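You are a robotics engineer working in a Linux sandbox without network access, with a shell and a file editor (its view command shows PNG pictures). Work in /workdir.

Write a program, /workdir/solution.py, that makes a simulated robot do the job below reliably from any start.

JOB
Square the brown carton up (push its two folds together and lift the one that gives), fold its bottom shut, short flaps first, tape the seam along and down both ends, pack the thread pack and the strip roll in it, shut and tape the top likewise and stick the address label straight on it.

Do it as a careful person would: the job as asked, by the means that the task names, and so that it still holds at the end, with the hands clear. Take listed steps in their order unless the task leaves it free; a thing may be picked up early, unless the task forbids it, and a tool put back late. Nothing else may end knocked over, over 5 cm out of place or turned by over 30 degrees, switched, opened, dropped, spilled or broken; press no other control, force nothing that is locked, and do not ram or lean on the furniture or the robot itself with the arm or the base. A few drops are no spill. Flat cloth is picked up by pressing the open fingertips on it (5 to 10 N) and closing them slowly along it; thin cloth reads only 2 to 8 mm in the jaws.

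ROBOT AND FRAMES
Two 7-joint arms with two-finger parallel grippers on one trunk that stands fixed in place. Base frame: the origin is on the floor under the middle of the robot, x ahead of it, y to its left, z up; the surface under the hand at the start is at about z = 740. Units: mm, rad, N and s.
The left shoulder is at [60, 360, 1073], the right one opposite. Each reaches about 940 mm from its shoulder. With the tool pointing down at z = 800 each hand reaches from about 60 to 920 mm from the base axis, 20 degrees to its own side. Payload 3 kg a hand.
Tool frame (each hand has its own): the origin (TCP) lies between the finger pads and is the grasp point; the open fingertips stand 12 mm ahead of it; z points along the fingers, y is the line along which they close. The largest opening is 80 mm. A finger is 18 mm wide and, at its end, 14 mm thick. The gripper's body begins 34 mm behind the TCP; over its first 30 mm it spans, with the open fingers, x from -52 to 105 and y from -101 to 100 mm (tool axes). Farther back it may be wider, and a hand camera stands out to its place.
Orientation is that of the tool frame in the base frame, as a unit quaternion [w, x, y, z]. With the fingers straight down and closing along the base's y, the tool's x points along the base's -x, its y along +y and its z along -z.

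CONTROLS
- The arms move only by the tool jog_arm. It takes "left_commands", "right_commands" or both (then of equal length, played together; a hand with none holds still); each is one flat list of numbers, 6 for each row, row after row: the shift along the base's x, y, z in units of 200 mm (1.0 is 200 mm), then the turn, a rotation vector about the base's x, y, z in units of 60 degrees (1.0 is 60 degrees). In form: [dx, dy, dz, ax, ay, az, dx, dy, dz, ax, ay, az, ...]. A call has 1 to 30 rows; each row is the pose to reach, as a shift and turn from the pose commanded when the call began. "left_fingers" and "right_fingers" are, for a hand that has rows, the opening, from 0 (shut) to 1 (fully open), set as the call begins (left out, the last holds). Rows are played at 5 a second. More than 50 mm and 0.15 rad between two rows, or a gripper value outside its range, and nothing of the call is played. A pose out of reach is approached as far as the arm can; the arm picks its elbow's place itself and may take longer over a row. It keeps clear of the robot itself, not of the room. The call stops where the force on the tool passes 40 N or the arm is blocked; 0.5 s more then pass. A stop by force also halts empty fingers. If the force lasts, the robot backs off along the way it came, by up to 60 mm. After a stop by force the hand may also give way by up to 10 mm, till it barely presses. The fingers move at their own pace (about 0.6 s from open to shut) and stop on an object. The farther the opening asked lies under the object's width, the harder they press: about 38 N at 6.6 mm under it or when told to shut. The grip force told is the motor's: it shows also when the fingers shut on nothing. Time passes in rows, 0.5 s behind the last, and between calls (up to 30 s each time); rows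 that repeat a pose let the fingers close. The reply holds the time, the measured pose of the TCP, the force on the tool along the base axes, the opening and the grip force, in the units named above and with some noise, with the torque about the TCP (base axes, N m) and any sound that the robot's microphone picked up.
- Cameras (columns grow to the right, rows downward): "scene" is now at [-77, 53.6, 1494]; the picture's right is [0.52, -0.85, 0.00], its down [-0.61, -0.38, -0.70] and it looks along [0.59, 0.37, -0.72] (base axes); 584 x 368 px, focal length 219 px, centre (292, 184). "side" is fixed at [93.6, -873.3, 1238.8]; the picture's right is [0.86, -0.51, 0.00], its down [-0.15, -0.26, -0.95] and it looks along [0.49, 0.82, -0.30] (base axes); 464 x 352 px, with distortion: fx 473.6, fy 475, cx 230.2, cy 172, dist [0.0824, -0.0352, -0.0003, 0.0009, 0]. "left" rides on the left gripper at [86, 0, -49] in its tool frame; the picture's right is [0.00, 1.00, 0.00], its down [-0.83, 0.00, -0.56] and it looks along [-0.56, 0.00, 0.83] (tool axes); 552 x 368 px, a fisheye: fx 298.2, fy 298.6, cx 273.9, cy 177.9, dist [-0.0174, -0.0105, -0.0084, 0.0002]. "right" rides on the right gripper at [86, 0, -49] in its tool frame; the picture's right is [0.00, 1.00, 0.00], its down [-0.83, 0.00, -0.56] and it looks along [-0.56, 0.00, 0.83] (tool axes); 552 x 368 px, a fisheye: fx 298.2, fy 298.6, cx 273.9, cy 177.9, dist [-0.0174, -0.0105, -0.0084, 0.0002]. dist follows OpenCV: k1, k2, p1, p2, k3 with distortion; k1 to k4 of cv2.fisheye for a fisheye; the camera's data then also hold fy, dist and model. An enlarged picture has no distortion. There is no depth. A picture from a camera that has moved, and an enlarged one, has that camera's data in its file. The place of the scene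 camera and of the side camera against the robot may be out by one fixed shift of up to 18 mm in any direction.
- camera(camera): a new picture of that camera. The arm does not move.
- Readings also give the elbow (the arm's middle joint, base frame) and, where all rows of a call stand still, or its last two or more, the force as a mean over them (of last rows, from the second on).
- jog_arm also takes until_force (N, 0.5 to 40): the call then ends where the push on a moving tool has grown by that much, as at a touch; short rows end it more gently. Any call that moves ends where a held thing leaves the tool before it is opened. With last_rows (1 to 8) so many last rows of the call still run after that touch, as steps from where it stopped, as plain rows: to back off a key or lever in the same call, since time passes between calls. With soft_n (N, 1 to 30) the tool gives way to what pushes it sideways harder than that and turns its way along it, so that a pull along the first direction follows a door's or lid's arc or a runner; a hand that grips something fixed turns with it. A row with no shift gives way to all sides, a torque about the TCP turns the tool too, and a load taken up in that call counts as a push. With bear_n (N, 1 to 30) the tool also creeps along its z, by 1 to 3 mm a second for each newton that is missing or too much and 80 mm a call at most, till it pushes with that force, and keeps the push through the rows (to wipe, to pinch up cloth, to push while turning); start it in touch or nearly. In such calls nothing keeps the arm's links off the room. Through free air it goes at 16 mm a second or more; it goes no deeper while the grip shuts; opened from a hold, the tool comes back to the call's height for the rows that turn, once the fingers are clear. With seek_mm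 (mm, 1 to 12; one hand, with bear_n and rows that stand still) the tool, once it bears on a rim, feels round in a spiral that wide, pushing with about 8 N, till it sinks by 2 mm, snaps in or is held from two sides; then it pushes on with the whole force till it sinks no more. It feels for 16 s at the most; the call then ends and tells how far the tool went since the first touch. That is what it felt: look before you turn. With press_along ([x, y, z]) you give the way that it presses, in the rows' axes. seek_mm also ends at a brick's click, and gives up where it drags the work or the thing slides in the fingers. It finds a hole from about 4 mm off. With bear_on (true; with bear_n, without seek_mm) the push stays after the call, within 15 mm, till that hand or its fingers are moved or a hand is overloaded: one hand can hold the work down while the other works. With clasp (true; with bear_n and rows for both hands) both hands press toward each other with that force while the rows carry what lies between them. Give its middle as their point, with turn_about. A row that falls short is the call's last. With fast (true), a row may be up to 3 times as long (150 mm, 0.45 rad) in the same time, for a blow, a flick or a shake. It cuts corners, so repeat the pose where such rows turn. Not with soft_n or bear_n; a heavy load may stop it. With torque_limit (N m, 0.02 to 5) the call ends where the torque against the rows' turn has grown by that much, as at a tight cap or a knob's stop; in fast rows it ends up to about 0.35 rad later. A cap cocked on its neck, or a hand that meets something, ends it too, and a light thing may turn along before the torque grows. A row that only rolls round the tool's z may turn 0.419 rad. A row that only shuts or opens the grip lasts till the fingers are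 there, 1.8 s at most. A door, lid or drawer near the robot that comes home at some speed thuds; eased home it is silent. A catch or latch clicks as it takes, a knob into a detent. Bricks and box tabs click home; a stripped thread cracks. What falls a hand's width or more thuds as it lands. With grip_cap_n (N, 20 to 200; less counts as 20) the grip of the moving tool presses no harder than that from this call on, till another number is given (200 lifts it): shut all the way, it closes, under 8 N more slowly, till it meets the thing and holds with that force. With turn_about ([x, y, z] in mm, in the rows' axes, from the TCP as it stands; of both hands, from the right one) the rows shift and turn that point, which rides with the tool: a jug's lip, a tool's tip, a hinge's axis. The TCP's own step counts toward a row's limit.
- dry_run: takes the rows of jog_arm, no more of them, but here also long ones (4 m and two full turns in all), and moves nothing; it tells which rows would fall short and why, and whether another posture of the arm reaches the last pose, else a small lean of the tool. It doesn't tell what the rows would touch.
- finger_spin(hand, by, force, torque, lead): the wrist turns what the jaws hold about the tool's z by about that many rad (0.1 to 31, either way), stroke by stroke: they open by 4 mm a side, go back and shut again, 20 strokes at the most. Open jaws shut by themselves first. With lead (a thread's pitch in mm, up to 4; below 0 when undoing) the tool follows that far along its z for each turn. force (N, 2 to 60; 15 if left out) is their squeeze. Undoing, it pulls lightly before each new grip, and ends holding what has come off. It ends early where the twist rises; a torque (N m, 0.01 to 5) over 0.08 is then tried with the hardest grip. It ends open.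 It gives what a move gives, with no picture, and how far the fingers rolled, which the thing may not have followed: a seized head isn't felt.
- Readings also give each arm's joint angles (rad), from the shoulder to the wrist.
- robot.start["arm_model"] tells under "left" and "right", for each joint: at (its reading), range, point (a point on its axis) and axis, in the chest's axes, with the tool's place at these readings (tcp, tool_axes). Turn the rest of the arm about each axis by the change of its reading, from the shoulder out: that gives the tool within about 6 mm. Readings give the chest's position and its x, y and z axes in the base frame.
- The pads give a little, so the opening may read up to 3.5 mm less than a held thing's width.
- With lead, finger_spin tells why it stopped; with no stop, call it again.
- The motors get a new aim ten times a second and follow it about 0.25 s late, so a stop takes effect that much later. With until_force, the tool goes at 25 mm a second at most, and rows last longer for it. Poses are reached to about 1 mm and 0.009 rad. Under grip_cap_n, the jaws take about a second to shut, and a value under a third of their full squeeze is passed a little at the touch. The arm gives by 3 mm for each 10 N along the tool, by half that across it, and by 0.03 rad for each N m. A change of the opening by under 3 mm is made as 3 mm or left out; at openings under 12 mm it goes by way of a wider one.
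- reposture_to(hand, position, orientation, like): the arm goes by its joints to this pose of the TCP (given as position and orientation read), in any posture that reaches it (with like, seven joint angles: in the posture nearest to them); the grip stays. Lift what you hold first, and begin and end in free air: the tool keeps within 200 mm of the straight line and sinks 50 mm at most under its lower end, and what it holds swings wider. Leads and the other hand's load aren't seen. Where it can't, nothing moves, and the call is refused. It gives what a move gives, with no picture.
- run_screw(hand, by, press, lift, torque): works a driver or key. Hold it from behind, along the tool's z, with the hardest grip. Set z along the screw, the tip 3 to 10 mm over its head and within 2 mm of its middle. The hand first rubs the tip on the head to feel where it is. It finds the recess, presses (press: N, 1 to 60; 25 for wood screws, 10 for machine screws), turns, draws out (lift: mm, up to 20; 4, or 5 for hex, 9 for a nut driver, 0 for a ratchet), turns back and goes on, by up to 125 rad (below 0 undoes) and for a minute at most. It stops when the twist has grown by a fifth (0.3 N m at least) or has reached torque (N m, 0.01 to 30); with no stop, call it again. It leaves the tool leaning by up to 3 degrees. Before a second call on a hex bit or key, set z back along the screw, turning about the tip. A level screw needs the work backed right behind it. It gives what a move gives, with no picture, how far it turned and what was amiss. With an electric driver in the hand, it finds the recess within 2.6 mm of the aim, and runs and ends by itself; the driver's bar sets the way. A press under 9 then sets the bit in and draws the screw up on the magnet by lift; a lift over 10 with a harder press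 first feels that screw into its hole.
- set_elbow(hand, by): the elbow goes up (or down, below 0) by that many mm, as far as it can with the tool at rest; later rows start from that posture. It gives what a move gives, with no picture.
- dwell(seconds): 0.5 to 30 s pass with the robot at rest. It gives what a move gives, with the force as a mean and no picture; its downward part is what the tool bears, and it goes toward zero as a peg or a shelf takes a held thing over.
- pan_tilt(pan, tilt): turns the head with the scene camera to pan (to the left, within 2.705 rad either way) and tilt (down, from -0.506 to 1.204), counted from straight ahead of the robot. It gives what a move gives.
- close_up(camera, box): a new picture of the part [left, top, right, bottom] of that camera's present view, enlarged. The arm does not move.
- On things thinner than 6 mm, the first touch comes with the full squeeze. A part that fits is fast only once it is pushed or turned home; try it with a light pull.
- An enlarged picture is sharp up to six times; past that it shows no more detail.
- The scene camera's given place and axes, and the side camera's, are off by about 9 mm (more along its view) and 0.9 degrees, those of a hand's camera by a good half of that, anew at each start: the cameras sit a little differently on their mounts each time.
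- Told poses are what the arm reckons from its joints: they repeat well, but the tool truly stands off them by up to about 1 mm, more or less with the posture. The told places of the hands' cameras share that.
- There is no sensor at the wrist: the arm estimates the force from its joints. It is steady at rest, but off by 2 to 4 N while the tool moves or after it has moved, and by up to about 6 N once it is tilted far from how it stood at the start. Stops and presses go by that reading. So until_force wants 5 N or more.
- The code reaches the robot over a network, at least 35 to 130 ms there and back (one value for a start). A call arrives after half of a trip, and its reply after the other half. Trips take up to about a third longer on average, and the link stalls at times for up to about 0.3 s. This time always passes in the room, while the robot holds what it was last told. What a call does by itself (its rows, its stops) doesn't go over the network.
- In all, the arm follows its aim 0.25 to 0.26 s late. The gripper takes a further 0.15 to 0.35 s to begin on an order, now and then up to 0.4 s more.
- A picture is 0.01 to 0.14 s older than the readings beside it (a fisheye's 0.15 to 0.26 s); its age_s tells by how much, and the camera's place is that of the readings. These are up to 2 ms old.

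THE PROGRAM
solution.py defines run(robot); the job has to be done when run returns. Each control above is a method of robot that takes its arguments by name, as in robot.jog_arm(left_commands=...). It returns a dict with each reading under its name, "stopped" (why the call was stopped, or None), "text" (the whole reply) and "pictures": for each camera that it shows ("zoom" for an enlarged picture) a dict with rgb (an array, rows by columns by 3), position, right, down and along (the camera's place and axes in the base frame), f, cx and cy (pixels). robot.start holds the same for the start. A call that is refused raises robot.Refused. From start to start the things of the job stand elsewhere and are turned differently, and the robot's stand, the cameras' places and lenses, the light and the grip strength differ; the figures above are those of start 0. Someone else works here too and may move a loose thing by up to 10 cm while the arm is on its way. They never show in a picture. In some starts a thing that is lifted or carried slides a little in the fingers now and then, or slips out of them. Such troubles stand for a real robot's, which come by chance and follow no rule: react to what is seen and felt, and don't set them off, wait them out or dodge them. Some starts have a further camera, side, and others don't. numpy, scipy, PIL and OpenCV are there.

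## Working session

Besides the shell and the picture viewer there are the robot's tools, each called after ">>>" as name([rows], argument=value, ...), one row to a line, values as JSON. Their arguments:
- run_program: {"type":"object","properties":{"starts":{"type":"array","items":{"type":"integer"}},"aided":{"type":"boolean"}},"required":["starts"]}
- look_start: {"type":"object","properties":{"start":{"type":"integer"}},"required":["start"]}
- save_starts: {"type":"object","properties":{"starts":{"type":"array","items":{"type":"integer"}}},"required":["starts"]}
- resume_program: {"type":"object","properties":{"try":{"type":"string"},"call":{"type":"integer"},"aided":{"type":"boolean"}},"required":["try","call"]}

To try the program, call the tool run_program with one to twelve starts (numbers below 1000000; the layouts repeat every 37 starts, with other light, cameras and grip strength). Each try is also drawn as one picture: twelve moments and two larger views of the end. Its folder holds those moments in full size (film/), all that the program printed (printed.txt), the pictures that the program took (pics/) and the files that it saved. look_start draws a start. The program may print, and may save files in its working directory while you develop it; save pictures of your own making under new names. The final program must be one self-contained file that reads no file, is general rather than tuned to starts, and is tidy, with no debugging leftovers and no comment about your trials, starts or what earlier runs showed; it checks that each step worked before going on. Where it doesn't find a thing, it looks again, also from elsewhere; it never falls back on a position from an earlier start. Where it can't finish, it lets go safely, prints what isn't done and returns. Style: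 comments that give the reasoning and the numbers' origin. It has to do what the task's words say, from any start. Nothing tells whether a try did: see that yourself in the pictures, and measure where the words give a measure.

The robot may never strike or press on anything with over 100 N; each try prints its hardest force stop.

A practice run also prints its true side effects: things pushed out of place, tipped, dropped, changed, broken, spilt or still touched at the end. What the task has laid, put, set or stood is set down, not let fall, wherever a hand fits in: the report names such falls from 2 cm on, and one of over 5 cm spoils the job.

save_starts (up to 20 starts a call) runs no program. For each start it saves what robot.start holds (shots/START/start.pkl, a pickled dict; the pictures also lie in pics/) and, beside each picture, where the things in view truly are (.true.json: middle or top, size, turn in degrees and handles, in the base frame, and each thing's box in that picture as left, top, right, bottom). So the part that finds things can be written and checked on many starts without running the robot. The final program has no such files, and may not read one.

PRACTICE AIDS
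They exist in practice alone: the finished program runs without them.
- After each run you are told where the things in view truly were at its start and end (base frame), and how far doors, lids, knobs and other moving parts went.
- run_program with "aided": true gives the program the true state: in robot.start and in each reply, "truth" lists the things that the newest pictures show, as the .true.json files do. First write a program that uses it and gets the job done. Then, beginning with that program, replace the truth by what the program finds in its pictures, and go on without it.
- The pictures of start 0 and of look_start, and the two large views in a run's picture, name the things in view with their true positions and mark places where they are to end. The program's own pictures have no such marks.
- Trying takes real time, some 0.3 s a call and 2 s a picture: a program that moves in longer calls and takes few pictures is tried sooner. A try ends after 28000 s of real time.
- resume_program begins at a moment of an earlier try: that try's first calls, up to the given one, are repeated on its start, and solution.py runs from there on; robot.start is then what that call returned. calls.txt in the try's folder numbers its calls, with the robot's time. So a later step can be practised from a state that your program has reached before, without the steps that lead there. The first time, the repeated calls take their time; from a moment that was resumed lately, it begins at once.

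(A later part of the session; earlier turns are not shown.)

```bash
cd /workdir; cat > solution.py <<'E'
import numpy as np, os, sys
from scipy.spatial.transform import Rotation as Rot
def run(robot):
    print(os.getcwd(), os.listdir('.'), os.path.exists('/workdir/dev'), sys.version)
    print([a for a in dir(robot) if not a.startswith('_')])
    for t in robot.start.get('truth',[]):
        if not t['name'].startswith('brown carton '): print(t)
    # right hand: up, tilt to see the leaflet
    r=robot.jog_arm(right_commands=sum([[0.1*k/8,0,0.2*k/8,0,-0.5*k/8,0] for k in range(1,9)],[]))
    print(r['text'])
    print(r['pictures'].keys())
    r=robot.camera(camera='right')
    r=robot.close_up(camera='right',box=[150,80,400,250])
    print({k:(v if k!='rgb' else v.shape) for k,v in r['pictures']['zoom'].items()})
    r=robot.close_up(camera='side',box=[310,90,464,250])
    r=robot.close_up(camera='side',box=[364,230,464,330])
E
```

```text
(no output)
```

>>> run_program(starts=[0], aided=true)

```text
start 0: the program ran to its end; ended at 3 s after 5 calls; force stops 0; side effects: none; picture: runs/003_start0/film.png
truly, at the start (base frame, mm): brown carton middle [638.0, 61.0, 742.0], turned -74.0 degrees; thread pack middle [651.0, 403.0, 765.0], turned 15.0 degrees; brown carton inside top [600.0, 50.0, 813.0], turned -74.0 degrees; strip roll middle [630.0, 268.0, 765.0], turned 160.0 degrees; address label middle [785.0, 252.0, 815.0], turned -79.0 degrees; brown carton back bottom flap middle [599.0, -96.0, 751.0], turned to 0.0 degrees (shut 90.0, open 0.0); brown carton front bottom flap middle [560.0, 38.0, 742.0], turned to 0.0 degrees (shut 90.0, open 0.0); brown carton right bottom flap middle [611.0, -124.0, 744.0], turned to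 -0.0 degrees (shut 90.0, open 0.0); brown carton left bottom flap middle [555.0, 68.0, 748.0], turned to 0.0 degrees (shut 90.0, open 0.0); brown carton back wall middle [677.0, -73.0, 751.0], turned to 178.0 degrees (shut 90.0, open 0.0); brown carton right wall middle [686.0, -102.0, 744.0], turned to 2.0 degrees (shut 90.0, open 0.0); brown carton left wall middle [629.0, 90.0, 748.0], turned to 2.0 degrees (shut 90.0, open 0.0); brown carton back top flap middle [755.0, -50.0, 751.0], turned to 0.0 degrees (shut 90.0, open 0.0); brown carton right top flap middle [760.0, -80.0, 744.0], turned to -0.0 degrees (shut 90.0, open 0.0); brown carton front top flap middle [716.0, 84.0, 742.0], turned to 0.0 degrees (shut 90.0, open 0.0); brown carton left top flap middle [704.0, 112.0, 748.0], turned to 0.0 degrees (shut 90.0, open 0.0)
truly, at the end (base frame, mm): brown carton middle [638.0, 61.0, 742.0], turned -74.0 degrees; thread pack middle [651.0, 403.0, 765.0], turned 15.0 degrees; brown carton inside top [600.0, 50.0, 813.0], turned -74.0 degrees; strip roll middle [630.0, 268.0, 765.0], turned 160.0 degrees; address label middle [785.0, 252.0, 815.0], turned -79.0 degrees; brown carton back bottom flap middle [599.0, -96.0, 751.0], turned to 0.0 degrees (shut 90.0, open 0.0); brown carton right bottom flap middle [611.0, -124.0, 744.0], turned to -0.0 degrees (shut 90.0, open 0.0); brown carton front bottom flap middle [560.0, 38.0, 742.0], turned to 0.0 degrees (shut 90.0, open 0.0); brown carton left bottom flap middle [555.0, 68.0, 748.0], turned to 0.0 degrees (shut 90.0, open 0.0); brown carton back wall middle [677.0, -73.0, 751.0], turned to 178.0 degrees (shut 90.0, open 0.0); brown carton right wall middle [686.0, -102.0, 744.0], turned to 2.0 degrees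 (shut 90.0, open 0.0); brown carton left wall middle [629.0, 90.0, 748.0], turned to 2.0 degrees (shut 90.0, open 0.0); brown carton back top flap middle [755.0, -50.0, 751.0], turned to 0.0 degrees (shut 90.0, open 0.0); brown carton right top flap middle [760.0, -80.0, 744.0], turned to -0.0 degrees (shut 90.0, open 0.0); brown carton front top flap middle [716.0, 84.0, 742.0], turned to 0.0 degrees (shut 90.0, open 0.0); brown carton left top flap middle [704.0, 112.0, 748.0], turned to 0.0 degrees (shut 90.0, open 0.0)
truly, parts that move: brown carton back bottom flap turns from 90 (shut) to 0 (open) degrees: 0 at the start, 0 to 0 on the way, 0 at the end; brown carton front bottom flap turns from 90 (shut) to 0 (open) degrees: 0 at the start, 0 to 0 on the way, 0 at the end; brown carton right bottom flap turns from 90 (shut) to 0 (open) degrees: -0 at the start, -0 to -0 on the way, -0 at the end; brown carton left bottom flap turns from 90 (shut) to 0 (open) degrees: 0 at the start, 0 to 0 on the way, 0 at the end; brown carton back wall turns from 90 (shut) to 0 (open) degrees: 178 at the start, 178 to 178 on the way, 178 at the end; brown carton right wall turns from 90 (shut) to 0 (open) degrees: 2 at the start, 2 to 2 on the way, 2 at the end; brown carton left wall turns from 90 (shut) to 0 (open) degrees: 2 at the start, 2 to 2 on the way, 2 at the end; brown carton back top flap turns from 90 (shut) to 0 (open) degrees: 0 at the start, 0 to 0 on the way, 0 at the end
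/workdir/runs/003_start0 ['.link', 'solution.py', 'printed.txt', 'pics'] True 3.13.15 (main, Aug  5 2026, 12:25:43) [GCC 15.3.0]
['Refused', 'start']
{'name': 'brown carton', 'centre': [638.0, 61.0, 742.0], 'size': [200.0, 91.0, 4.0], 'yaw': -74.0, 'tilt': 0, 'foot_top_z': [740.0, 743.0]}
{'name': 'thread pack', 'centre': [651.0, 403.0, 765.0], 'size': [105.0, 38.0, 50.0], 'yaw': 15.0, 'tilt': 0, 'foot_top_z': [740.0, 790.0]}
{'name': 'strip roll', 'centre': [630.0, 268.0, 765.0], 'size': [54.0, 54.0, 51.0], 'yaw': 160.0, 'tilt': 0, 'foot_top_z': [740.0, 791.0]}
{'name': 'address label', 'centre': [785.0, 252.0, 815.0], 'size': [76.0, 114.0, 0.0], 'yaw': -79.0, 'tilt': 0, 'foot_top_z': [814.0, 816.0]}
clock: 2.2
left_position: [546.1, 375.1, 1075.6]
left_orientation: [-0.001, 0.0, 1.0, 0.0]
left_force: [0.2, 0.1, -0.9]
left_torque: [-0.08, 0.02, 0.03]
left_opening: 79.9
left_grip_force: 0.0
left_joint angles: [-0.028, -0.185, -0.003, 2.267, 0.0, 1.059, -0.03]
left_elbow: [83.0, 361.0, 1398.6]
right_position: [499.6, -67.7, 1062.4]
right_orientation: [0.258, -0.003, 0.966, -0.001]
right_force: [-0.4, -0.7, -0.7]
right_torque: [0.05, 0.09, 0.05]
right_opening: 79.9
right_grip_force: 0.1
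right_joint angles: [0.443, -0.201, 0.173, 2.454, -0.548, 0.515, 1.045]
right_elbow: [69.0, -340.2, 1399.1]
right joints allow a turn about the tool's z of: [1.047, -4.712]
chest position: [0.0, -0.1, 1073.1]
chest axes: [[1.0, 0.0, -0.0001], [0.0, 1.0, 0.0001], [0.0001, -0.0001, 1.0]]
head pan, tilt: [0.553, 0.798]
dict_keys([])
{'position': array([ 401. ,  -68.3, 1062.3]), 'right': array([-0.0057,  1.    , -0.0018]), 'down': array([0.4359, 0.0041, 0.9   ]), 'along': array([ 0.9   ,  0.0043, -0.4359]), 'f': 590.5, 'cx': 273.0, 'cy': 305.8, 'age_s': 0.194, 'rgb': (552, 552, 3)}
```

```bash
cd /workdir; ls runs/003_start0 runs/003_start0/pics runs/003_start0/film; cat runs/003_start0/calls.txt; cat > dev/mont.py <<'E'
import sys,glob
from PIL import Image, ImageDraw
# usage: mont.py out cols scale files...
out,cols,sc=sys.argv[1],int(sys.argv[2]),float(sys.argv[3]); fs=sys.argv[4:]
ims=[Image.open(f).convert('RGB') for f in fs]
ims=[im.resize((int(im.width*sc),int(im.height*sc)),Image.LANCZOS) for im in ims]
w=max(i.width for i in ims); h=max(i.height for i in ims)
M=Image.new('RGB',(w*cols,h*((len(ims)+cols-1)//cols)))
for i,im in enumerate(ims):
    ImageDraw.Draw(im).text((3,3),fs[i].split('/')[-1][:-4],fill=(255,255,0))
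    M.paste(im,((i%cols)*w,(i//cols)*h))
M.save(out)
E
python3 dev/mont.py dev/m.png 2 1.2 runs/003_start0/pics/00[1-9]*.png
```

```text
runs/003_start0:
calls.txt
film
film.png
pics
printed.txt
solution.py

runs/003_start0/film:
00_0s.png
01_0s.png
02_0s.png
03_0s.png
04_0s.png
05_0s.png
06_3s.png
07_3s.png
08_3s.png
09_3s.png
10_3s.png
11_3s.png

runs/003_start0/pics:
000_left.json
000_left.png
000_right.json
000_right.png
000_scene.json
000_scene.png
000_side.json
000_side.png
002_right.json
002_right.png
003_zoom.json
003_zoom.png
004_zoom.json
004_zoom.png
005_zoom.json
005_zoom.png
1 2.2 s jog_arm
2 2.3 s camera
3 2.4 s close_up
4 2.5 s close_up
5 2.6 s close_up
```

View /workdir/dev/m.png

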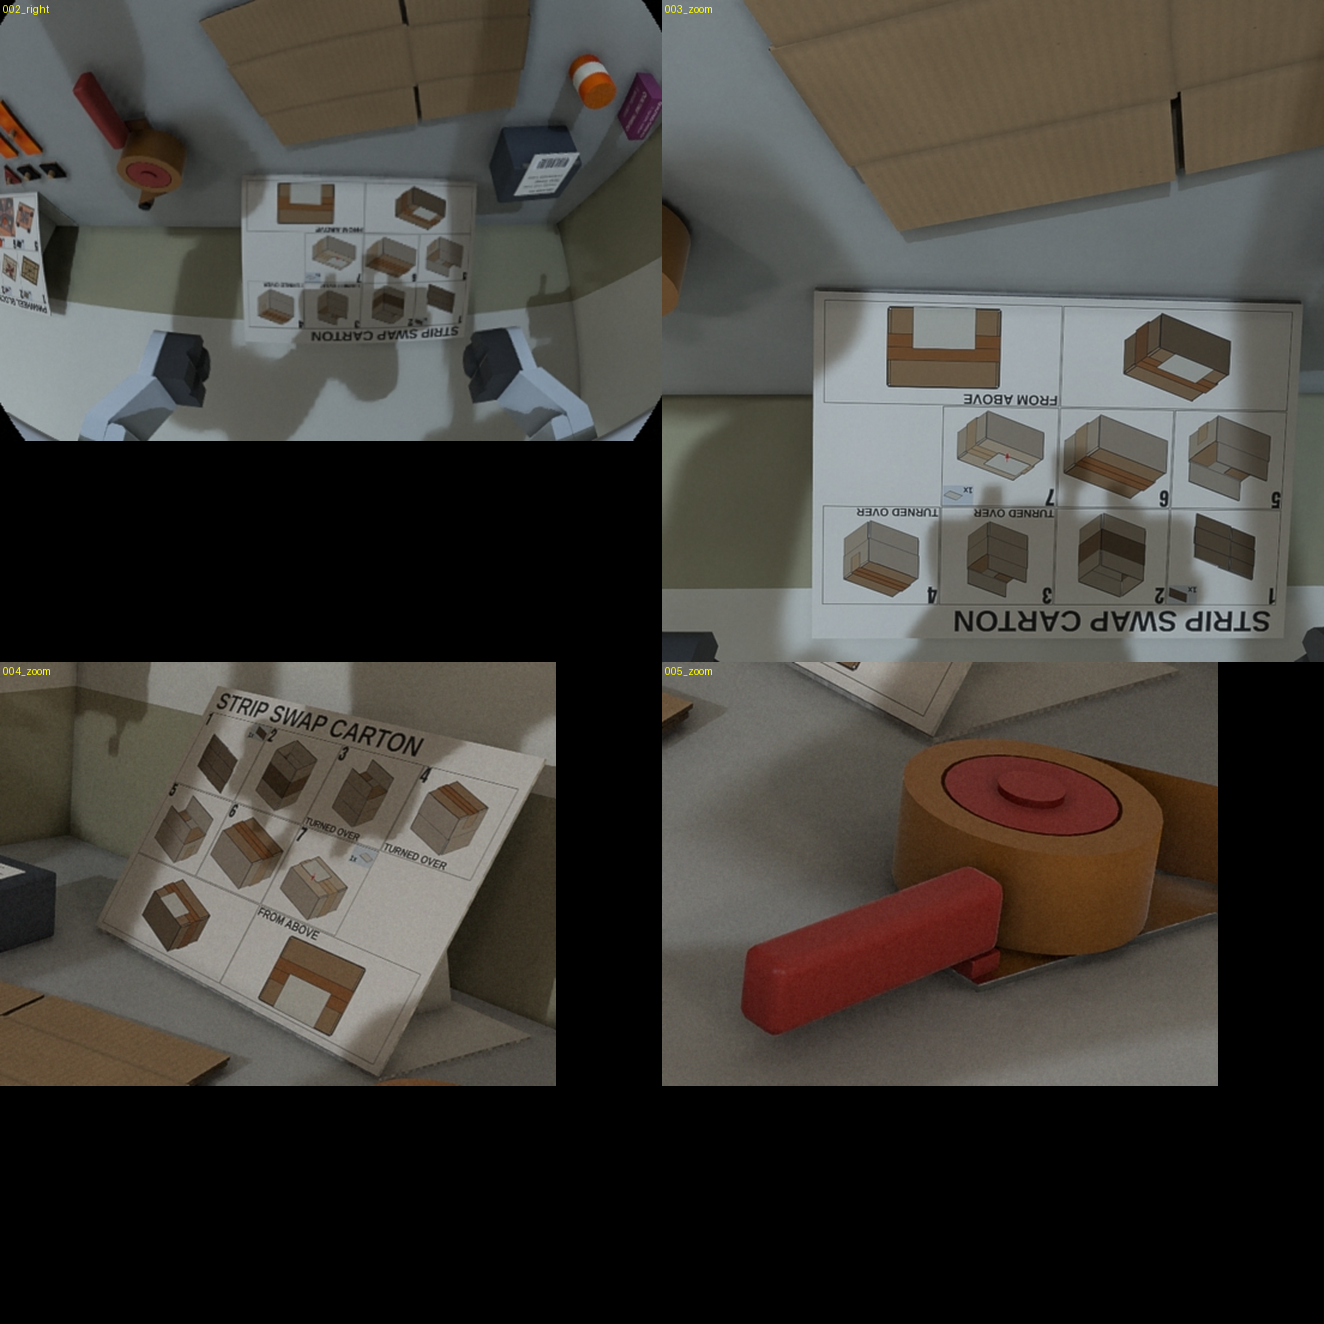

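```bash
cd /workdir; cat > dev/lib0.py <<'E'
import numpy as np, cv2
from scipy.spatial.transform import Rotation as Rot, Slerp
np.set_printoptions(precision=1,suppress=True,linewidth=160)
def A(*x): return np.array(x if len(x)>1 else x[0],float)
def unit(v): v=np.asarray(v,float); return v/np.linalg.norm(v)
def q2R(q): return Rot.from_quat([q[1],q[2],q[3],q[0]]).as_matrix()
def R2q(R): x,y,z,w=Rot.from_matrix(R).as_quat(); return [w,x,y,z]
def rot(ax,deg): return Rot.from_rotvec(unit(ax)*np.radians(deg)).as_matrix()
X,Y,Z=np.eye(3)
DOWN=np.array([[-1,0,0],[0,1,0],[0,0,-1.]]).T
def down(yaw=0): return rot(Z,yaw)@DOWN
def frame(z,y):
    z=unit(z); y=unit(np.asarray(y,float)-z*np.dot(y,z)); return np.column_stack([np.cross(y,z),y,z])
CAMP=A(86,0,-49); CAMR=np.column_stack([A(0,1,0),unit([-.827,0,-.562]),unit([-.562,0,.827])])
def campose(eye,target,right):
    al=unit(A(target)-A(eye)); r=unit(A(right)-al*np.dot(right,al)); Rc=np.column_stack([r,np.cross(al,r),al])
    R=Rc@CAMR.T; return A(eye)-R@CAMP,R
class Rig:
    def __init__(s,robot):
        s.robot=robot; s.r=robot.start; s.cmd={}
        for h in('left','right'): s.sync(h)
    def pose(s,h): return A(s.r[h+'_position']),q2R(s.r[h+'_orientation'])
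    def sync(s,h): s.cmd[h]=s.pose(h)
    def force(s,h): return A(s.r[h+'_force'])
    def call(s,name,**k):
        s.r=getattr(s.robot,name)(**k); return s.r
    def move(s,left=None,right=None,step=40,turn=0.14,lf=None,rf=None,hold=0,log=True,**k):
        ways={h:(w if isinstance(w,list) else [w]) for h,w in(('left',left),('right',right)) if w is not None}
        n=max(len(w) for w in ways.values())
        cur={h:s.cmd[h] for h in ways}; rows={h:[] for h in ways}
        for i in range(n):
            nxt={}
            for h,w in ways.items():
                p,R=w[min(i,len(w)-1)]
                nxt[h]=(cur[h][0] if p is None else A(p),cur[h][1] if R is None else R)
            rv={h:Rot.from_matrix(nxt[h][1]@cur[h][1].T).as_rotvec() for h in ways}
            m=max(1,*[int(np.ceil(max(np.linalg.norm(nxt[h][0]-cur[h][0])/step,np.linalg.norm(rv[h])/turn)-1e-6)) for h in ways])
            for j in range(1,m+1):
                for h in ways: rows[h].append((cur[h][0]+(nxt[h][0]-cur[h][0])*j/m,Rot.from_rotvec(rv[h]*j/m).as_matrix()@cur[h][1]))
            cur=nxt
        for h in ways: rows[h]+=[rows[h][-1]]*hold
        N=len(next(iter(rows.values()))); nc=int(np.ceil(N/30)); per=int(np.ceil(N/nc))
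        for a in range(0,N,per):
            kw=dict(k)
            for h in ways:
                p0,R0=s.cmd[h]
                kw[h+'_commands']=[float(v) for p,R in rows[h][a:a+per] for v in(*((p-p0)/200),*(Rot.from_matrix(R@R0.T).as_rotvec()/(np.pi/3)))]
            if lf is not None: kw['left_fingers']=lf/80
            if rf is not None: kw['right_fingers']=rf/80
            s.call('jog_arm',**kw)
            for h in ways: s.cmd[h]=rows[h][a:a+per][-1]
            if s.r['stopped']:
                for h in ways: s.sync(h)
                break
        for h in ways:
            e=s.pose(h)[0]-s.cmd[h][0]
            if log: print('%.1f'%s.r['clock'],h[0],s.pose(h)[0],'err',e,'F',s.force(h),'op',s.r[h+'_opening'],s.r['stopped'] or '', s.extra())
            if np.linalg.norm(e)>12 or 'bear_n' in k or 'soft_n' in k: s.sync(h)
        return s.r['stopped']
    def extra(s):
        keep=[l for l in s.r['text'].split('\n') if not l.startswith(('clock','left_','right_','chest','head pan','left joints','right joints'))]
        return ' | '.join(keep)
    def pic(s,c): return s.call('camera',camera=c)['pictures'][c]
    def zoom(s,c,box): return s.call('close_up',camera=c,box=[int(b) for b in box])['pictures']['zoom']
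    def truth(s): return {t['name']:t for t in s.r.get('truth',[])}
E
cat > solution.py <<'E'
import sys; sys.path.insert(0,'/workdir/dev')
from lib0 import *
def run(robot):
    g=Rig(robot)
    # start 10: gun (633,-314), feeder (801,305), leaflet (924,-36), carton (577,148)
    g.move(right=campose([620,-314,1050],[633,-314,769],Y), left=campose([640,305,1000],[790,305,790],Y),hold=1)
    g.pic('right'); g.zoom('right',[150,20,400,340]); print(g.truth().get('red tape gun'))
    g.zoom('left',[170,80,380,280])
    g.move(right=campose([720,-314,950],[750,-330,769],Y), left=campose([660,420,900],[790,305,790],[.6,.8,0]),hold=1)
    g.zoom('right',[170,60,380,280]); g.zoom('left',[150,80,400,280])
    g.move(right=campose([620,-150,950],[740,-330,769],[.8,.6,0]),left=((500,400,1050),down()),hold=1)
    g.zoom('right',[170,60,380,280])
    g.move(right=campose([620,-480,930],[740,-330,769],[-.8,.6,0]),hold=1)
    g.zoom('right',[170,60,380,280])
    g.move(right=((500,-300,1050),down()))
    g.move(right=campose([640,-36,1020],[924,-36,873],Y),hold=1)
    g.zoom('right',[90,50,280,240]);g.zoom('right',[270,50,460,240]);g.zoom('right',[90,150,280,320]);g.zoom('right',[270,150,460,320])
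E
```

```text
(no output)
```

>>> run_program(starts=[10], aided=true)

```text
start 10: the program ran to its end; ended at 18 s after 17 calls; force stops 0; side effects: none; picture: runs/004_start10/film.png
truly, at the start (base frame, mm): brown carton middle [577.0, 148.0, 742.0], turned -98.0 degrees; thread pack middle [539.0, 451.0, 765.0], turned -92.0 degrees; brown carton inside top [538.0, 153.0, 813.0], turned -98.0 degrees; strip roll middle [731.0, 447.0, 765.0], turned 112.0 degrees; address label middle [775.0, 305.0, 815.0], turned -90.0 degrees; brown carton back top flap middle [638.0, -2.0, 751.0], turned to 0.0 degrees (shut 90.0, open 0.0); brown carton back wall middle [557.0, 9.0, 751.0], turned to 178.0 degrees (shut 90.0, open 0.0); brown carton back bottom flap middle [477.0, 21.0, 751.0], turned to 0.0 degrees (shut 90.0, open 0.0); brown carton front top flap middle [658.0, 136.0, 742.0], turned to 0.0 degrees (shut 90.0, open 0.0); brown carton left top flap middle [658.0, 166.0, 748.0], turned to 0.0 degrees (shut 90.0, open 0.0); brown carton left wall middle [582.0, 177.0, 748.0], turned to 2.0 degrees (shut 90.0, open 0.0); brown carton front bottom flap middle [497.0, 159.0, 742.0], turned to 0.0 degrees (shut 90.0, open 0.0); brown carton left bottom flap middle [505.0, 188.0, 748.0], turned to 0.0 degrees (shut 90.0, open 0.0); carton leaflet middle [924.0, -36.0, 873.0], turned -90.0 degrees; red tape gun middle [633.0, -314.0, 769.0], turned -8.0 degrees; label feeder middle [801.0, 305.0, 777.0], turned -90.0 degrees
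truly, at the end (base frame, mm): brown carton middle [577.0, 148.0, 742.0], turned -98.0 degrees; thread pack middle [539.0, 451.0, 765.0], turned -92.0 degrees; brown carton inside top [538.0, 153.0, 813.0], turned -98.0 degrees; strip roll middle [731.0, 447.0, 765.0], turned 112.0 degrees; address label middle [775.0, 305.0, 815.0], turned -90.0 degrees; carton leaflet middle [924.0, -36.0, 873.0], turned -90.0 degrees; brown carton back top flap middle [638.0, -2.0, 751.0], turned to 0.0 degrees (shut 90.0, open 0.0); brown carton back wall middle [557.0, 9.0, 751.0], turned to 178.0 degrees (shut 90.0, open 0.0); brown carton front top flap middle [658.0, 136.0, 742.0], turned to 0.0 degrees (shut 90.0, open 0.0); brown carton left top flap middle [658.0, 166.0, 748.0], turned to 0.0 degrees (shut 90.0, open 0.0); brown carton left bottom flap middle [505.0, 188.0, 748.0], turned to 0.0 degrees (shut 90.0, open 0.0); brown carton left wall middle [582.0, 177.0, 748.0], turned to 2.0 degrees (shut 90.0, open 0.0); brown carton back bottom flap middle [477.0, 21.0, 751.0], turned to 0.0 degrees (shut 90.0, open 0.0); red tape gun middle [633.0, -314.0, 769.0], turned -8.0 degrees; brown carton front bottom flap middle [497.0, 159.0, 742.0], turned to 0.0 degrees (shut 90.0, open 0.0); label feeder middle [801.0, 305.0, 777.0], turned -90.0 degrees
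truly, parts that move: brown carton back top flap turns from 90 (shut) to 0 (open) degrees: 0 at the start, 0 to 0 on the way, 0 at the end; brown carton back wall turns from 90 (shut) to 0 (open) degrees: 178 at the start, 178 to 178 on the way, 178 at the end; brown carton back bottom flap turns from 90 (shut) to 0 (open) degrees: 0 at the start, 0 to 0 on the way, 0 at the end; brown carton front top flap turns from 90 (shut) to 0 (open) degrees: 0 at the start, 0 to 0 on the way, 0 at the end; brown carton left top flap turns from 90 (shut) to 0 (open) degrees: 0 at the start, 0 to 0 on the way, 0 at the end; brown carton left wall turns from 90 (shut) to 0 (open) degrees: 2 at the start, 2 to 2 on the way, 2 at the end; brown carton front bottom flap turns from 90 (shut) to 0 (open) degrees: 0 at the start, 0 to 0 on the way, 0 at the end; brown carton left bottom flap turns from 90 (shut) to 0 (open) degrees: 0 at the start, 0 to 0 on the way, 0 at the end
3.0 l [727.1 304.3 952.4] err [-0.  -0.7 -0.6] F [0.3 0.1 0.3] op 80.0  
3.0 r [ 667.5 -314.2  963.7] err [-0.1 -0.2  0.5] F [-0.2  1.4  1.8] op 80.0  
{'name': 'red tape gun', 'centre': [633.0, -314.0, 769.0], 'size': [307.0, 125.0, 58.0], 'yaw': -8.0, 'tilt': 0, 'foot_top_z': [740.0, 798.0], 'handles': [[538.0, -317.0, 769.0]]}
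5.4 l [734.8 356.8 889.2] err [-0.1  0.6 -0. ] F [-1.  -0.3  1.1] op 80.0  right hand out of reach, approached as far as the arm can: row 6 (row 6: the arm is stretched; short by 13.0 mm and 0.017 rad)
5.4 r [ 767.5 -320.9  877.4] err [-10.    0.8   7.6] F [-0.7  0.9  1.9] op 80.0  right hand out of reach, approached as far as the arm can: row 6 (row 6: the arm is stretched; short by 13.0 mm and 0.017 rad)
8.6 l [ 500.   399.9 1049.3] err [ 0.  -0.1 -0.7] F [-0.4  0.2  0.9] op 80.0  
8.6 r [ 674.5 -228.9  926.3] err [-0.1  0.2 -0.1] F [0.6 0.7 1.8] op 80.0  
12.6 r [ 679.4 -404.5  906.8] err [ 0.  -0.1  0.5] F [0.7 0.  1.5] op 80.0  
14.8 r [ 500.2 -300.4 1049.9] err [ 0.2 -0.4 -0.1] F [0.2 0.5 1. ] op 80.0  
17.4 r [ 739.4  -36.1 1017.9] err [ 0.4 -0.1  0. ] F [-1.1 -1.4  0.5] op 80.0
```

```bash
cd /workdir; ls runs/004_start10/pics/*.png | xargs -n1 basename | tr '\n' ' '; P=runs/004_start10/pics; python3 dev/mont.py dev/m.png 3 1 $P/003_zoom.png $P/004_zoom.png $P/006_zoom.png $P/007_zoom.png $P/009_zoom.png $P/011_zoom.png; python3 - <<'E'
from PIL import Image
ims=[Image.open(f'/workdir/runs/004_start10/pics/0{i}_zoom.png').rotate(180) for i in (17,16,15,14)]
M=Image.new('RGB',(1104,1104))
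for i,im in enumerate(ims): M.paste(im,((i%2)*552,(i//2)*552))
M.save('/workdir/dev/m2.png')
E
```

```text
000_left.png 000_right.png 000_scene.png 000_side.png 002_right.png 003_zoom.png 004_zoom.png 007_zoom.png 008_zoom.png 010_zoom.png 013_zoom.png 016_zoom.png 018_zoom.png 019_zoom.png 020_zoom.png Traceback (most recent call last):
  File "/workdir/dev/mont.py", line 5, in <module>
    ims=[Image.open(f).convert('RGB') for f in fs]
         ~~~~~~~~~~^^^
    fp = builtins.open(filename, "rb")
FileNotFoundError: [Errno 2] No such file or directory: 'runs/004_start10/pics/006_zoom.png'
Traceback (most recent call last):
  File "<stdin>", line 2, in <module>
FileNotFoundError: [Errno 2] No such file or directory: '/workdir/runs/004_start10/pics/017_zoom.png'
```

View /workdir/dev/m.png

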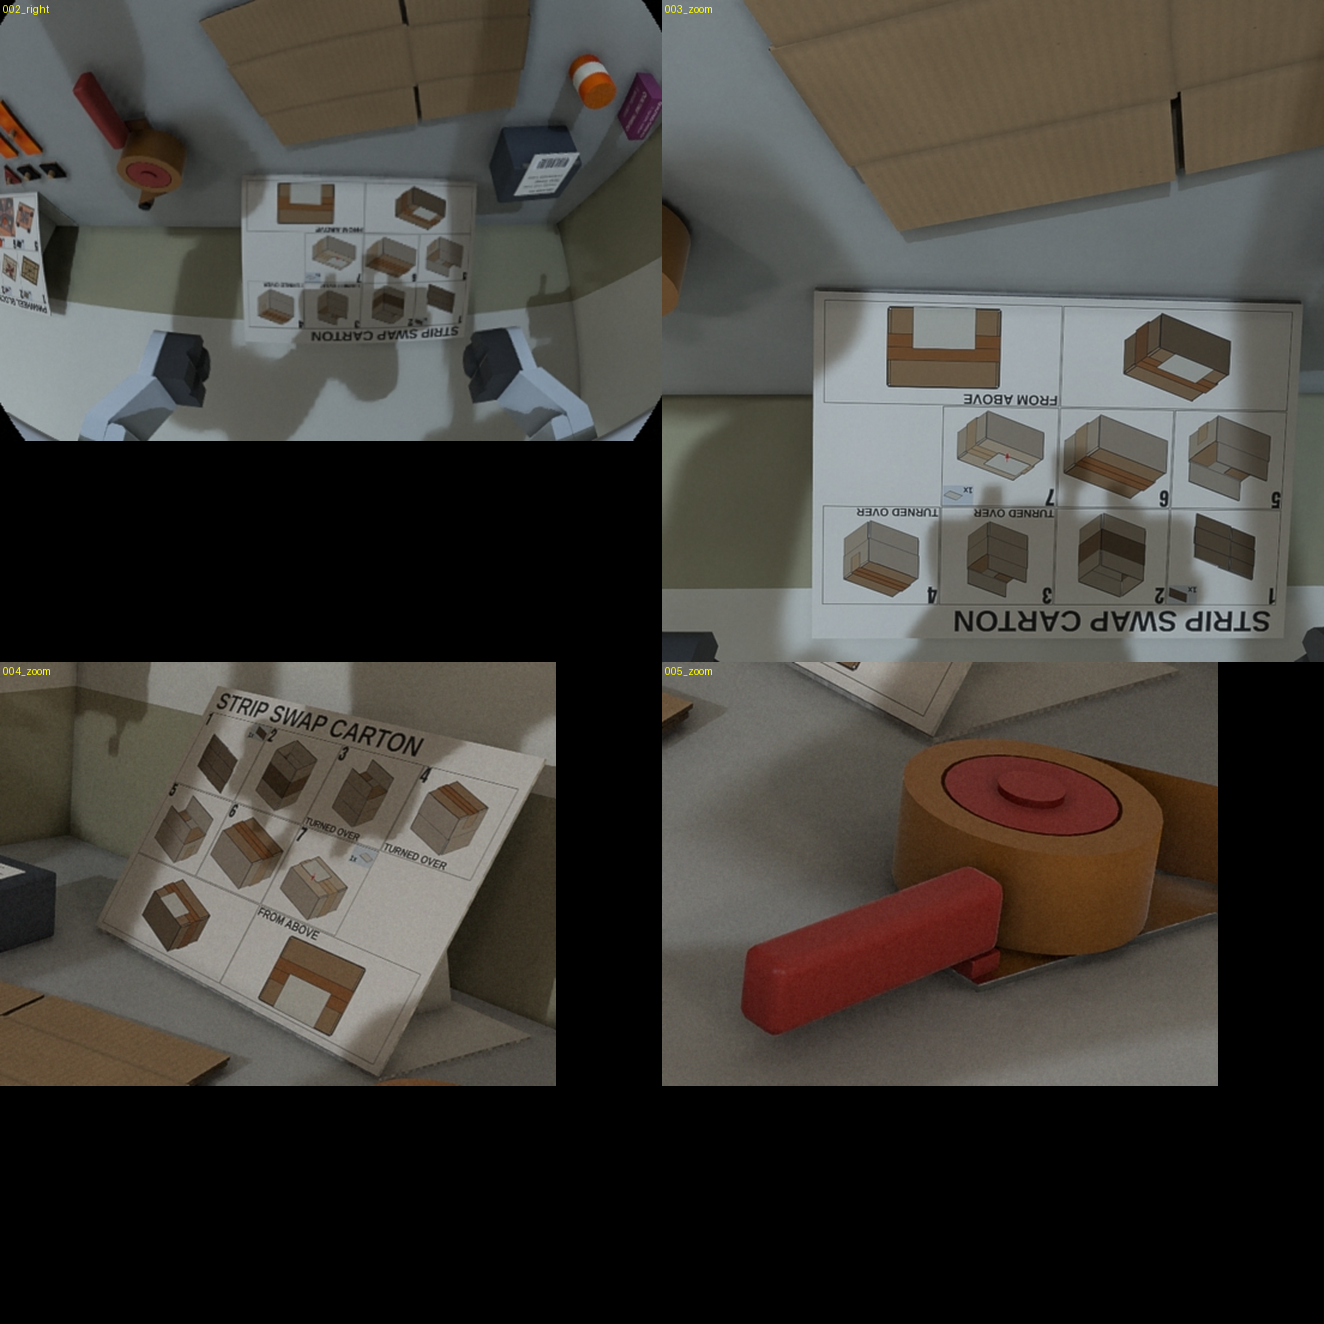

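View /workdir/dev/m2.png

```text
The path /workdir/dev/m2.png does not exist. Please provide a valid path.
```

```bash
cd /workdir; P=runs/004_start10/pics; python3 dev/mont.py dev/m.png 3 1 $P/003_zoom.png $P/004_zoom.png $P/007_zoom.png $P/008_zoom.png $P/010_zoom.png $P/013_zoom.png; python3 - <<'E'
from PIL import Image
ims=[Image.open(f'/workdir/runs/004_start10/pics/0{i}_zoom.png').rotate(180) for i in (20,19,18,16)]
M=Image.new('RGB',(1104,1104))
for i,im in enumerate(ims): M.paste(im,((i%2)*552,(i//2)*552))
M.save('/workdir/dev/m2.png')
E
```

```text
(no output)
```

View /workdir/dev/m.png

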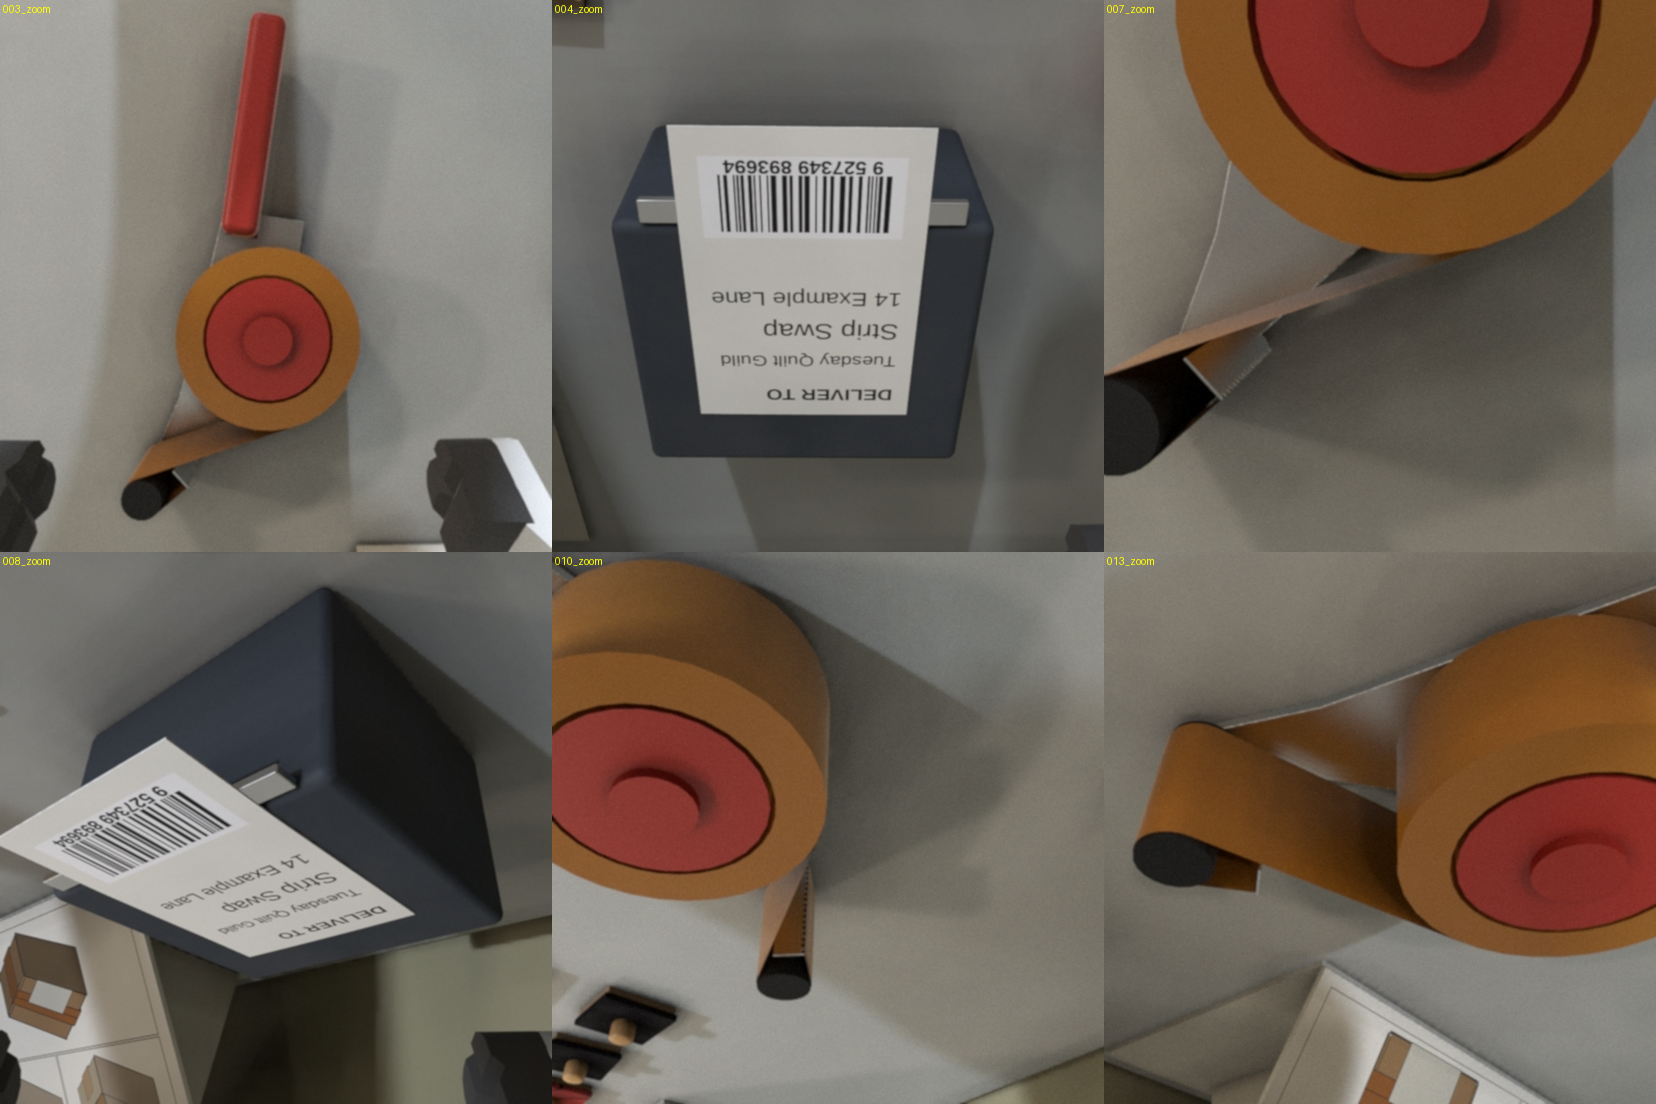

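View /workdir/dev/m2.png

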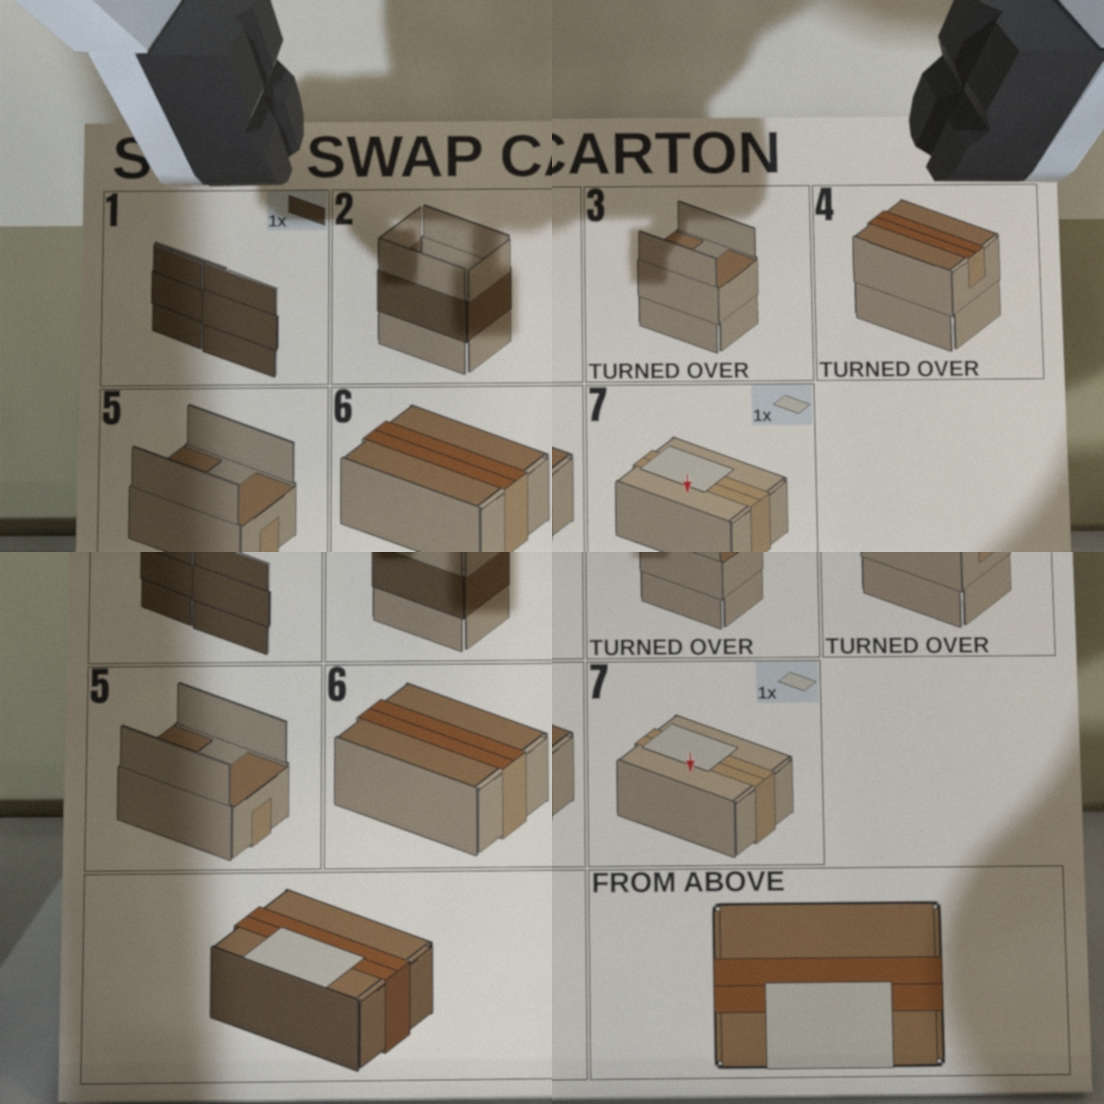

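```bash
cd /workdir; cat > dev/cam.py <<'E'
import numpy as np, cv2, json
from PIL import Image
def load(path):
    d=json.load(open(path[:-4]+'.json'))
    p={k:(np.array(v,float) if isinstance(v,list) else v) for k,v in d.items()}
    p['rgb']=np.array(Image.open(path).convert('RGB')); return p
def project(p,P):
    d=np.asarray(P,float)-p['position']; x,y,z=d@p['right'],d@p['down'],d@p['along']
    fy=p.get('fy',p['f']); m=p.get('model')
    if m=='fisheye':
        r=np.hypot(x,y)+1e-9; t=np.arctan2(r,z); k=p['dist']; t2=t*t
        s=t*(1+t2*(k[0]+t2*(k[1]+t2*(k[2]+t2*k[3]))))/r; a,b=x*s,y*s
        a=np.where(t>1.3,1e3,a)
    else:
        z=np.maximum(z,1e-3); a,b=x/z,y/z
        if m:
            k=p['dist']; r2=a*a+b*b; s=1+r2*(k[0]+r2*(k[1]+r2*k[4]))
            a,b=a*s+2*k[2]*a*b+k[3]*(r2+2*a*a),b*s+k[2]*(r2+2*b*b)+2*k[3]*a*b
    return np.stack([p['cx']+p['f']*a,p['cy']+fy*b],-1)
def ray(p,uv):
    uv=np.asarray(uv,float); a=(uv[...,0]-p['cx'])/p['f']; b=(uv[...,1]-p['cy'])/p.get('fy',p['f'])
    if p.get('model')=='fisheye':
        td=np.hypot(a,b)+1e-9; t=td.copy(); k=p['dist']
        for _ in range(8): t2=t*t; t=td/(1+t2*(k[0]+t2*(k[1]+t2*(k[2]+t2*k[3]))))
        a,b,c=a*np.sin(t)/td,b*np.sin(t)/td,np.cos(t)
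    else: c=np.ones_like(a)
    d=a[...,None]*p['right']+b[...,None]*p['down']+c[...,None]*p['along']
    return d/np.linalg.norm(d,axis=-1,keepdims=True)
def onz(p,uv,z):
    d=ray(p,uv); return p['position']+d*((z-p['position'][2])/d[...,2:3])
def topview(p,z,x0,x1,y0,y1,res):
    xs=np.arange(x1,x0,-res); ys=np.arange(y1,y0,-res)
    P=np.stack([*np.meshgrid(xs,ys,indexing='ij'),np.full((len(xs),len(ys)),z)],-1)
    uv=project(p,P).astype(np.float32)
    return cv2.remap(p['rgb'],uv[...,0],uv[...,1],cv2.INTER_LINEAR)
E
python3 - <<'E'
import sys; sys.path.insert(0,'/workdir/dev')
from cam import *
tiles=[]
for s in [1,2,7,9,12,13,15,17,18,20,21,24,25,26,27,29,32,33,35,36]:
    p=load(f'/workdir/shots/{s}/pics/000_scene.png')
    t=topview(p,740,100,1000,-600,700,4).copy()
    t=np.clip(t*(130/np.median(t)),0,255).astype(np.uint8)
    for x in range(200,1000,200): cv2.line(t,(0,(1000-x)//4),(324,(1000-x)//4),(0,255,255),1) if x in(200,400) else None
    cv2.line(t,(175,0),(175,224),(0,255,255),1)
    cv2.putText(t,str(s),(2,14),0,.5,(255,255,0),1); tiles.append(t)
Image.fromarray(np.vstack([np.hstack(tiles[i:i+5]) for i in range(0,20,5)])).save('/workdir/dev/m.png')
E
```

```text
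(no output)
```

View /workdir/dev/m.png

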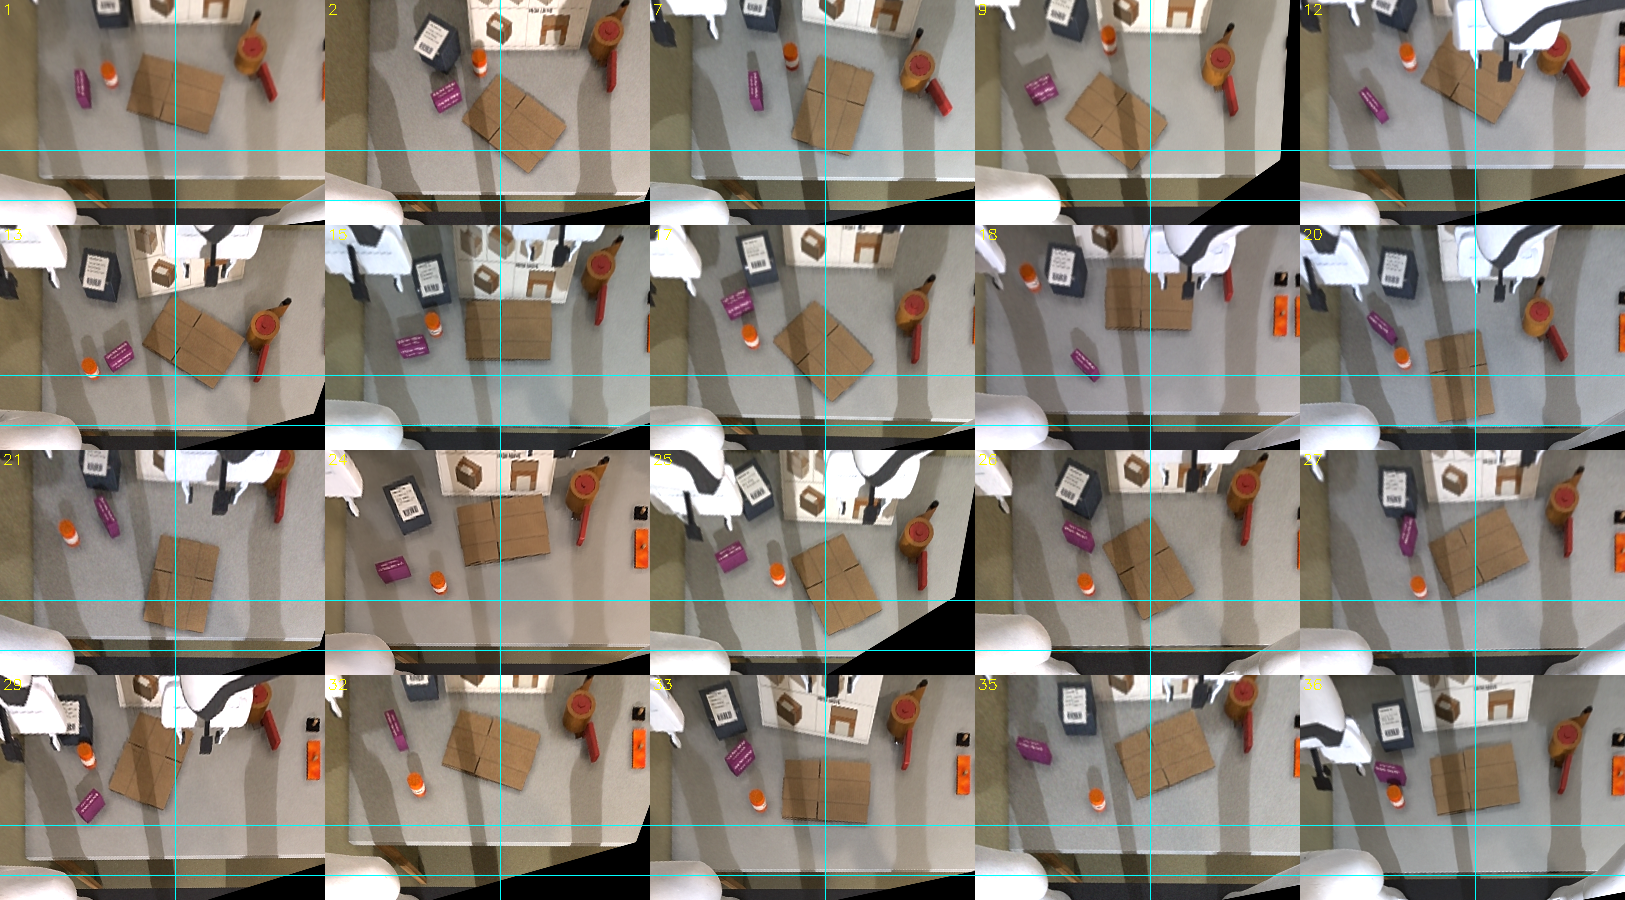

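```bash
cd /workdir; cat >> dev/lib0.py <<'E'
def tr(g,cam='scene',names=()):
    g.pic(cam); T=g.truth(); o=[]
    c=T.get('brown carton')
    if c: o.append('C %s yaw %s tilt %s'%(c['centre'],c['yaw'],c['tilt']))
    o.append(' '.join('%s:%d'%(''.join(w[0] for w in n.split()[2:]),t['now']) for n,t in sorted(T.items()) if 'now' in t))
    for n in names:
        if n in T: o.append('%s %s'%(n,{k:v for k,v in T[n].items() if k in('centre','yaw','tilt','handles','size')}))
    print('   TRUTH',' | '.join(o)); return T
E
cat > solution.py <<'E'
import sys,time; sys.path.insert(0,'/workdir/dev')
from lib0 import *
def run(robot):
    t0=time.time()
    g=Rig(robot)
    g.call('pan_tilt',pan=0,tilt=0.95)
    # flat centre
    yaw=-87; u=rot(Z,yaw)@X; c=A(635,34,0)+70*u
    # hands: y along the fold, camera outward
    RL=down(-90+3); RR=down(90+3)
    g.move(left=(c-110*u+Z*800,RL),right=(c+110*u+Z*800,RR),lf=80,rf=80)
    print(g.r['left_joint angles'],g.r['right_joint angles'])
    g.move(left=(c-110*u+Z*745,None),until_force=6)
    g.move(right=(c+110*u+Z*745,None),until_force=6)
    zl,zr=g.cmd['left'][0][2],g.cmd['right'][0][2]
    c2=A(480,-30,0)
    g.move(left=(c2+110*Y+Z*zl,down(-90)),right=(c2-110*Y+Z*zr,down(90)),step=20)
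    g.move(left=(c2+110*Y+Z*830,None),right=(c2-110*Y+Z*830,None))
    tr(g)
    # tilt the hands outward
    RL=rot(X,-40)@down(-90); RR=rot(X,40)@down(90)
    g.move(left=(c2+195*Y+Z*800,RL),right=(c2-195*Y+Z*800,RR))
    print(g.r['left_joint angles'],g.r['right_joint angles'])
    g.move(left=(c2+195*Y+Z*740,None),until_force=5)
    g.move(right=(c2-195*Y+Z*740,None),until_force=5)
    tr(g); g.pic('side'); g.pic('left'); g.pic('right')
    print(time.time()-t0)
E
```

```text
(no output)
```

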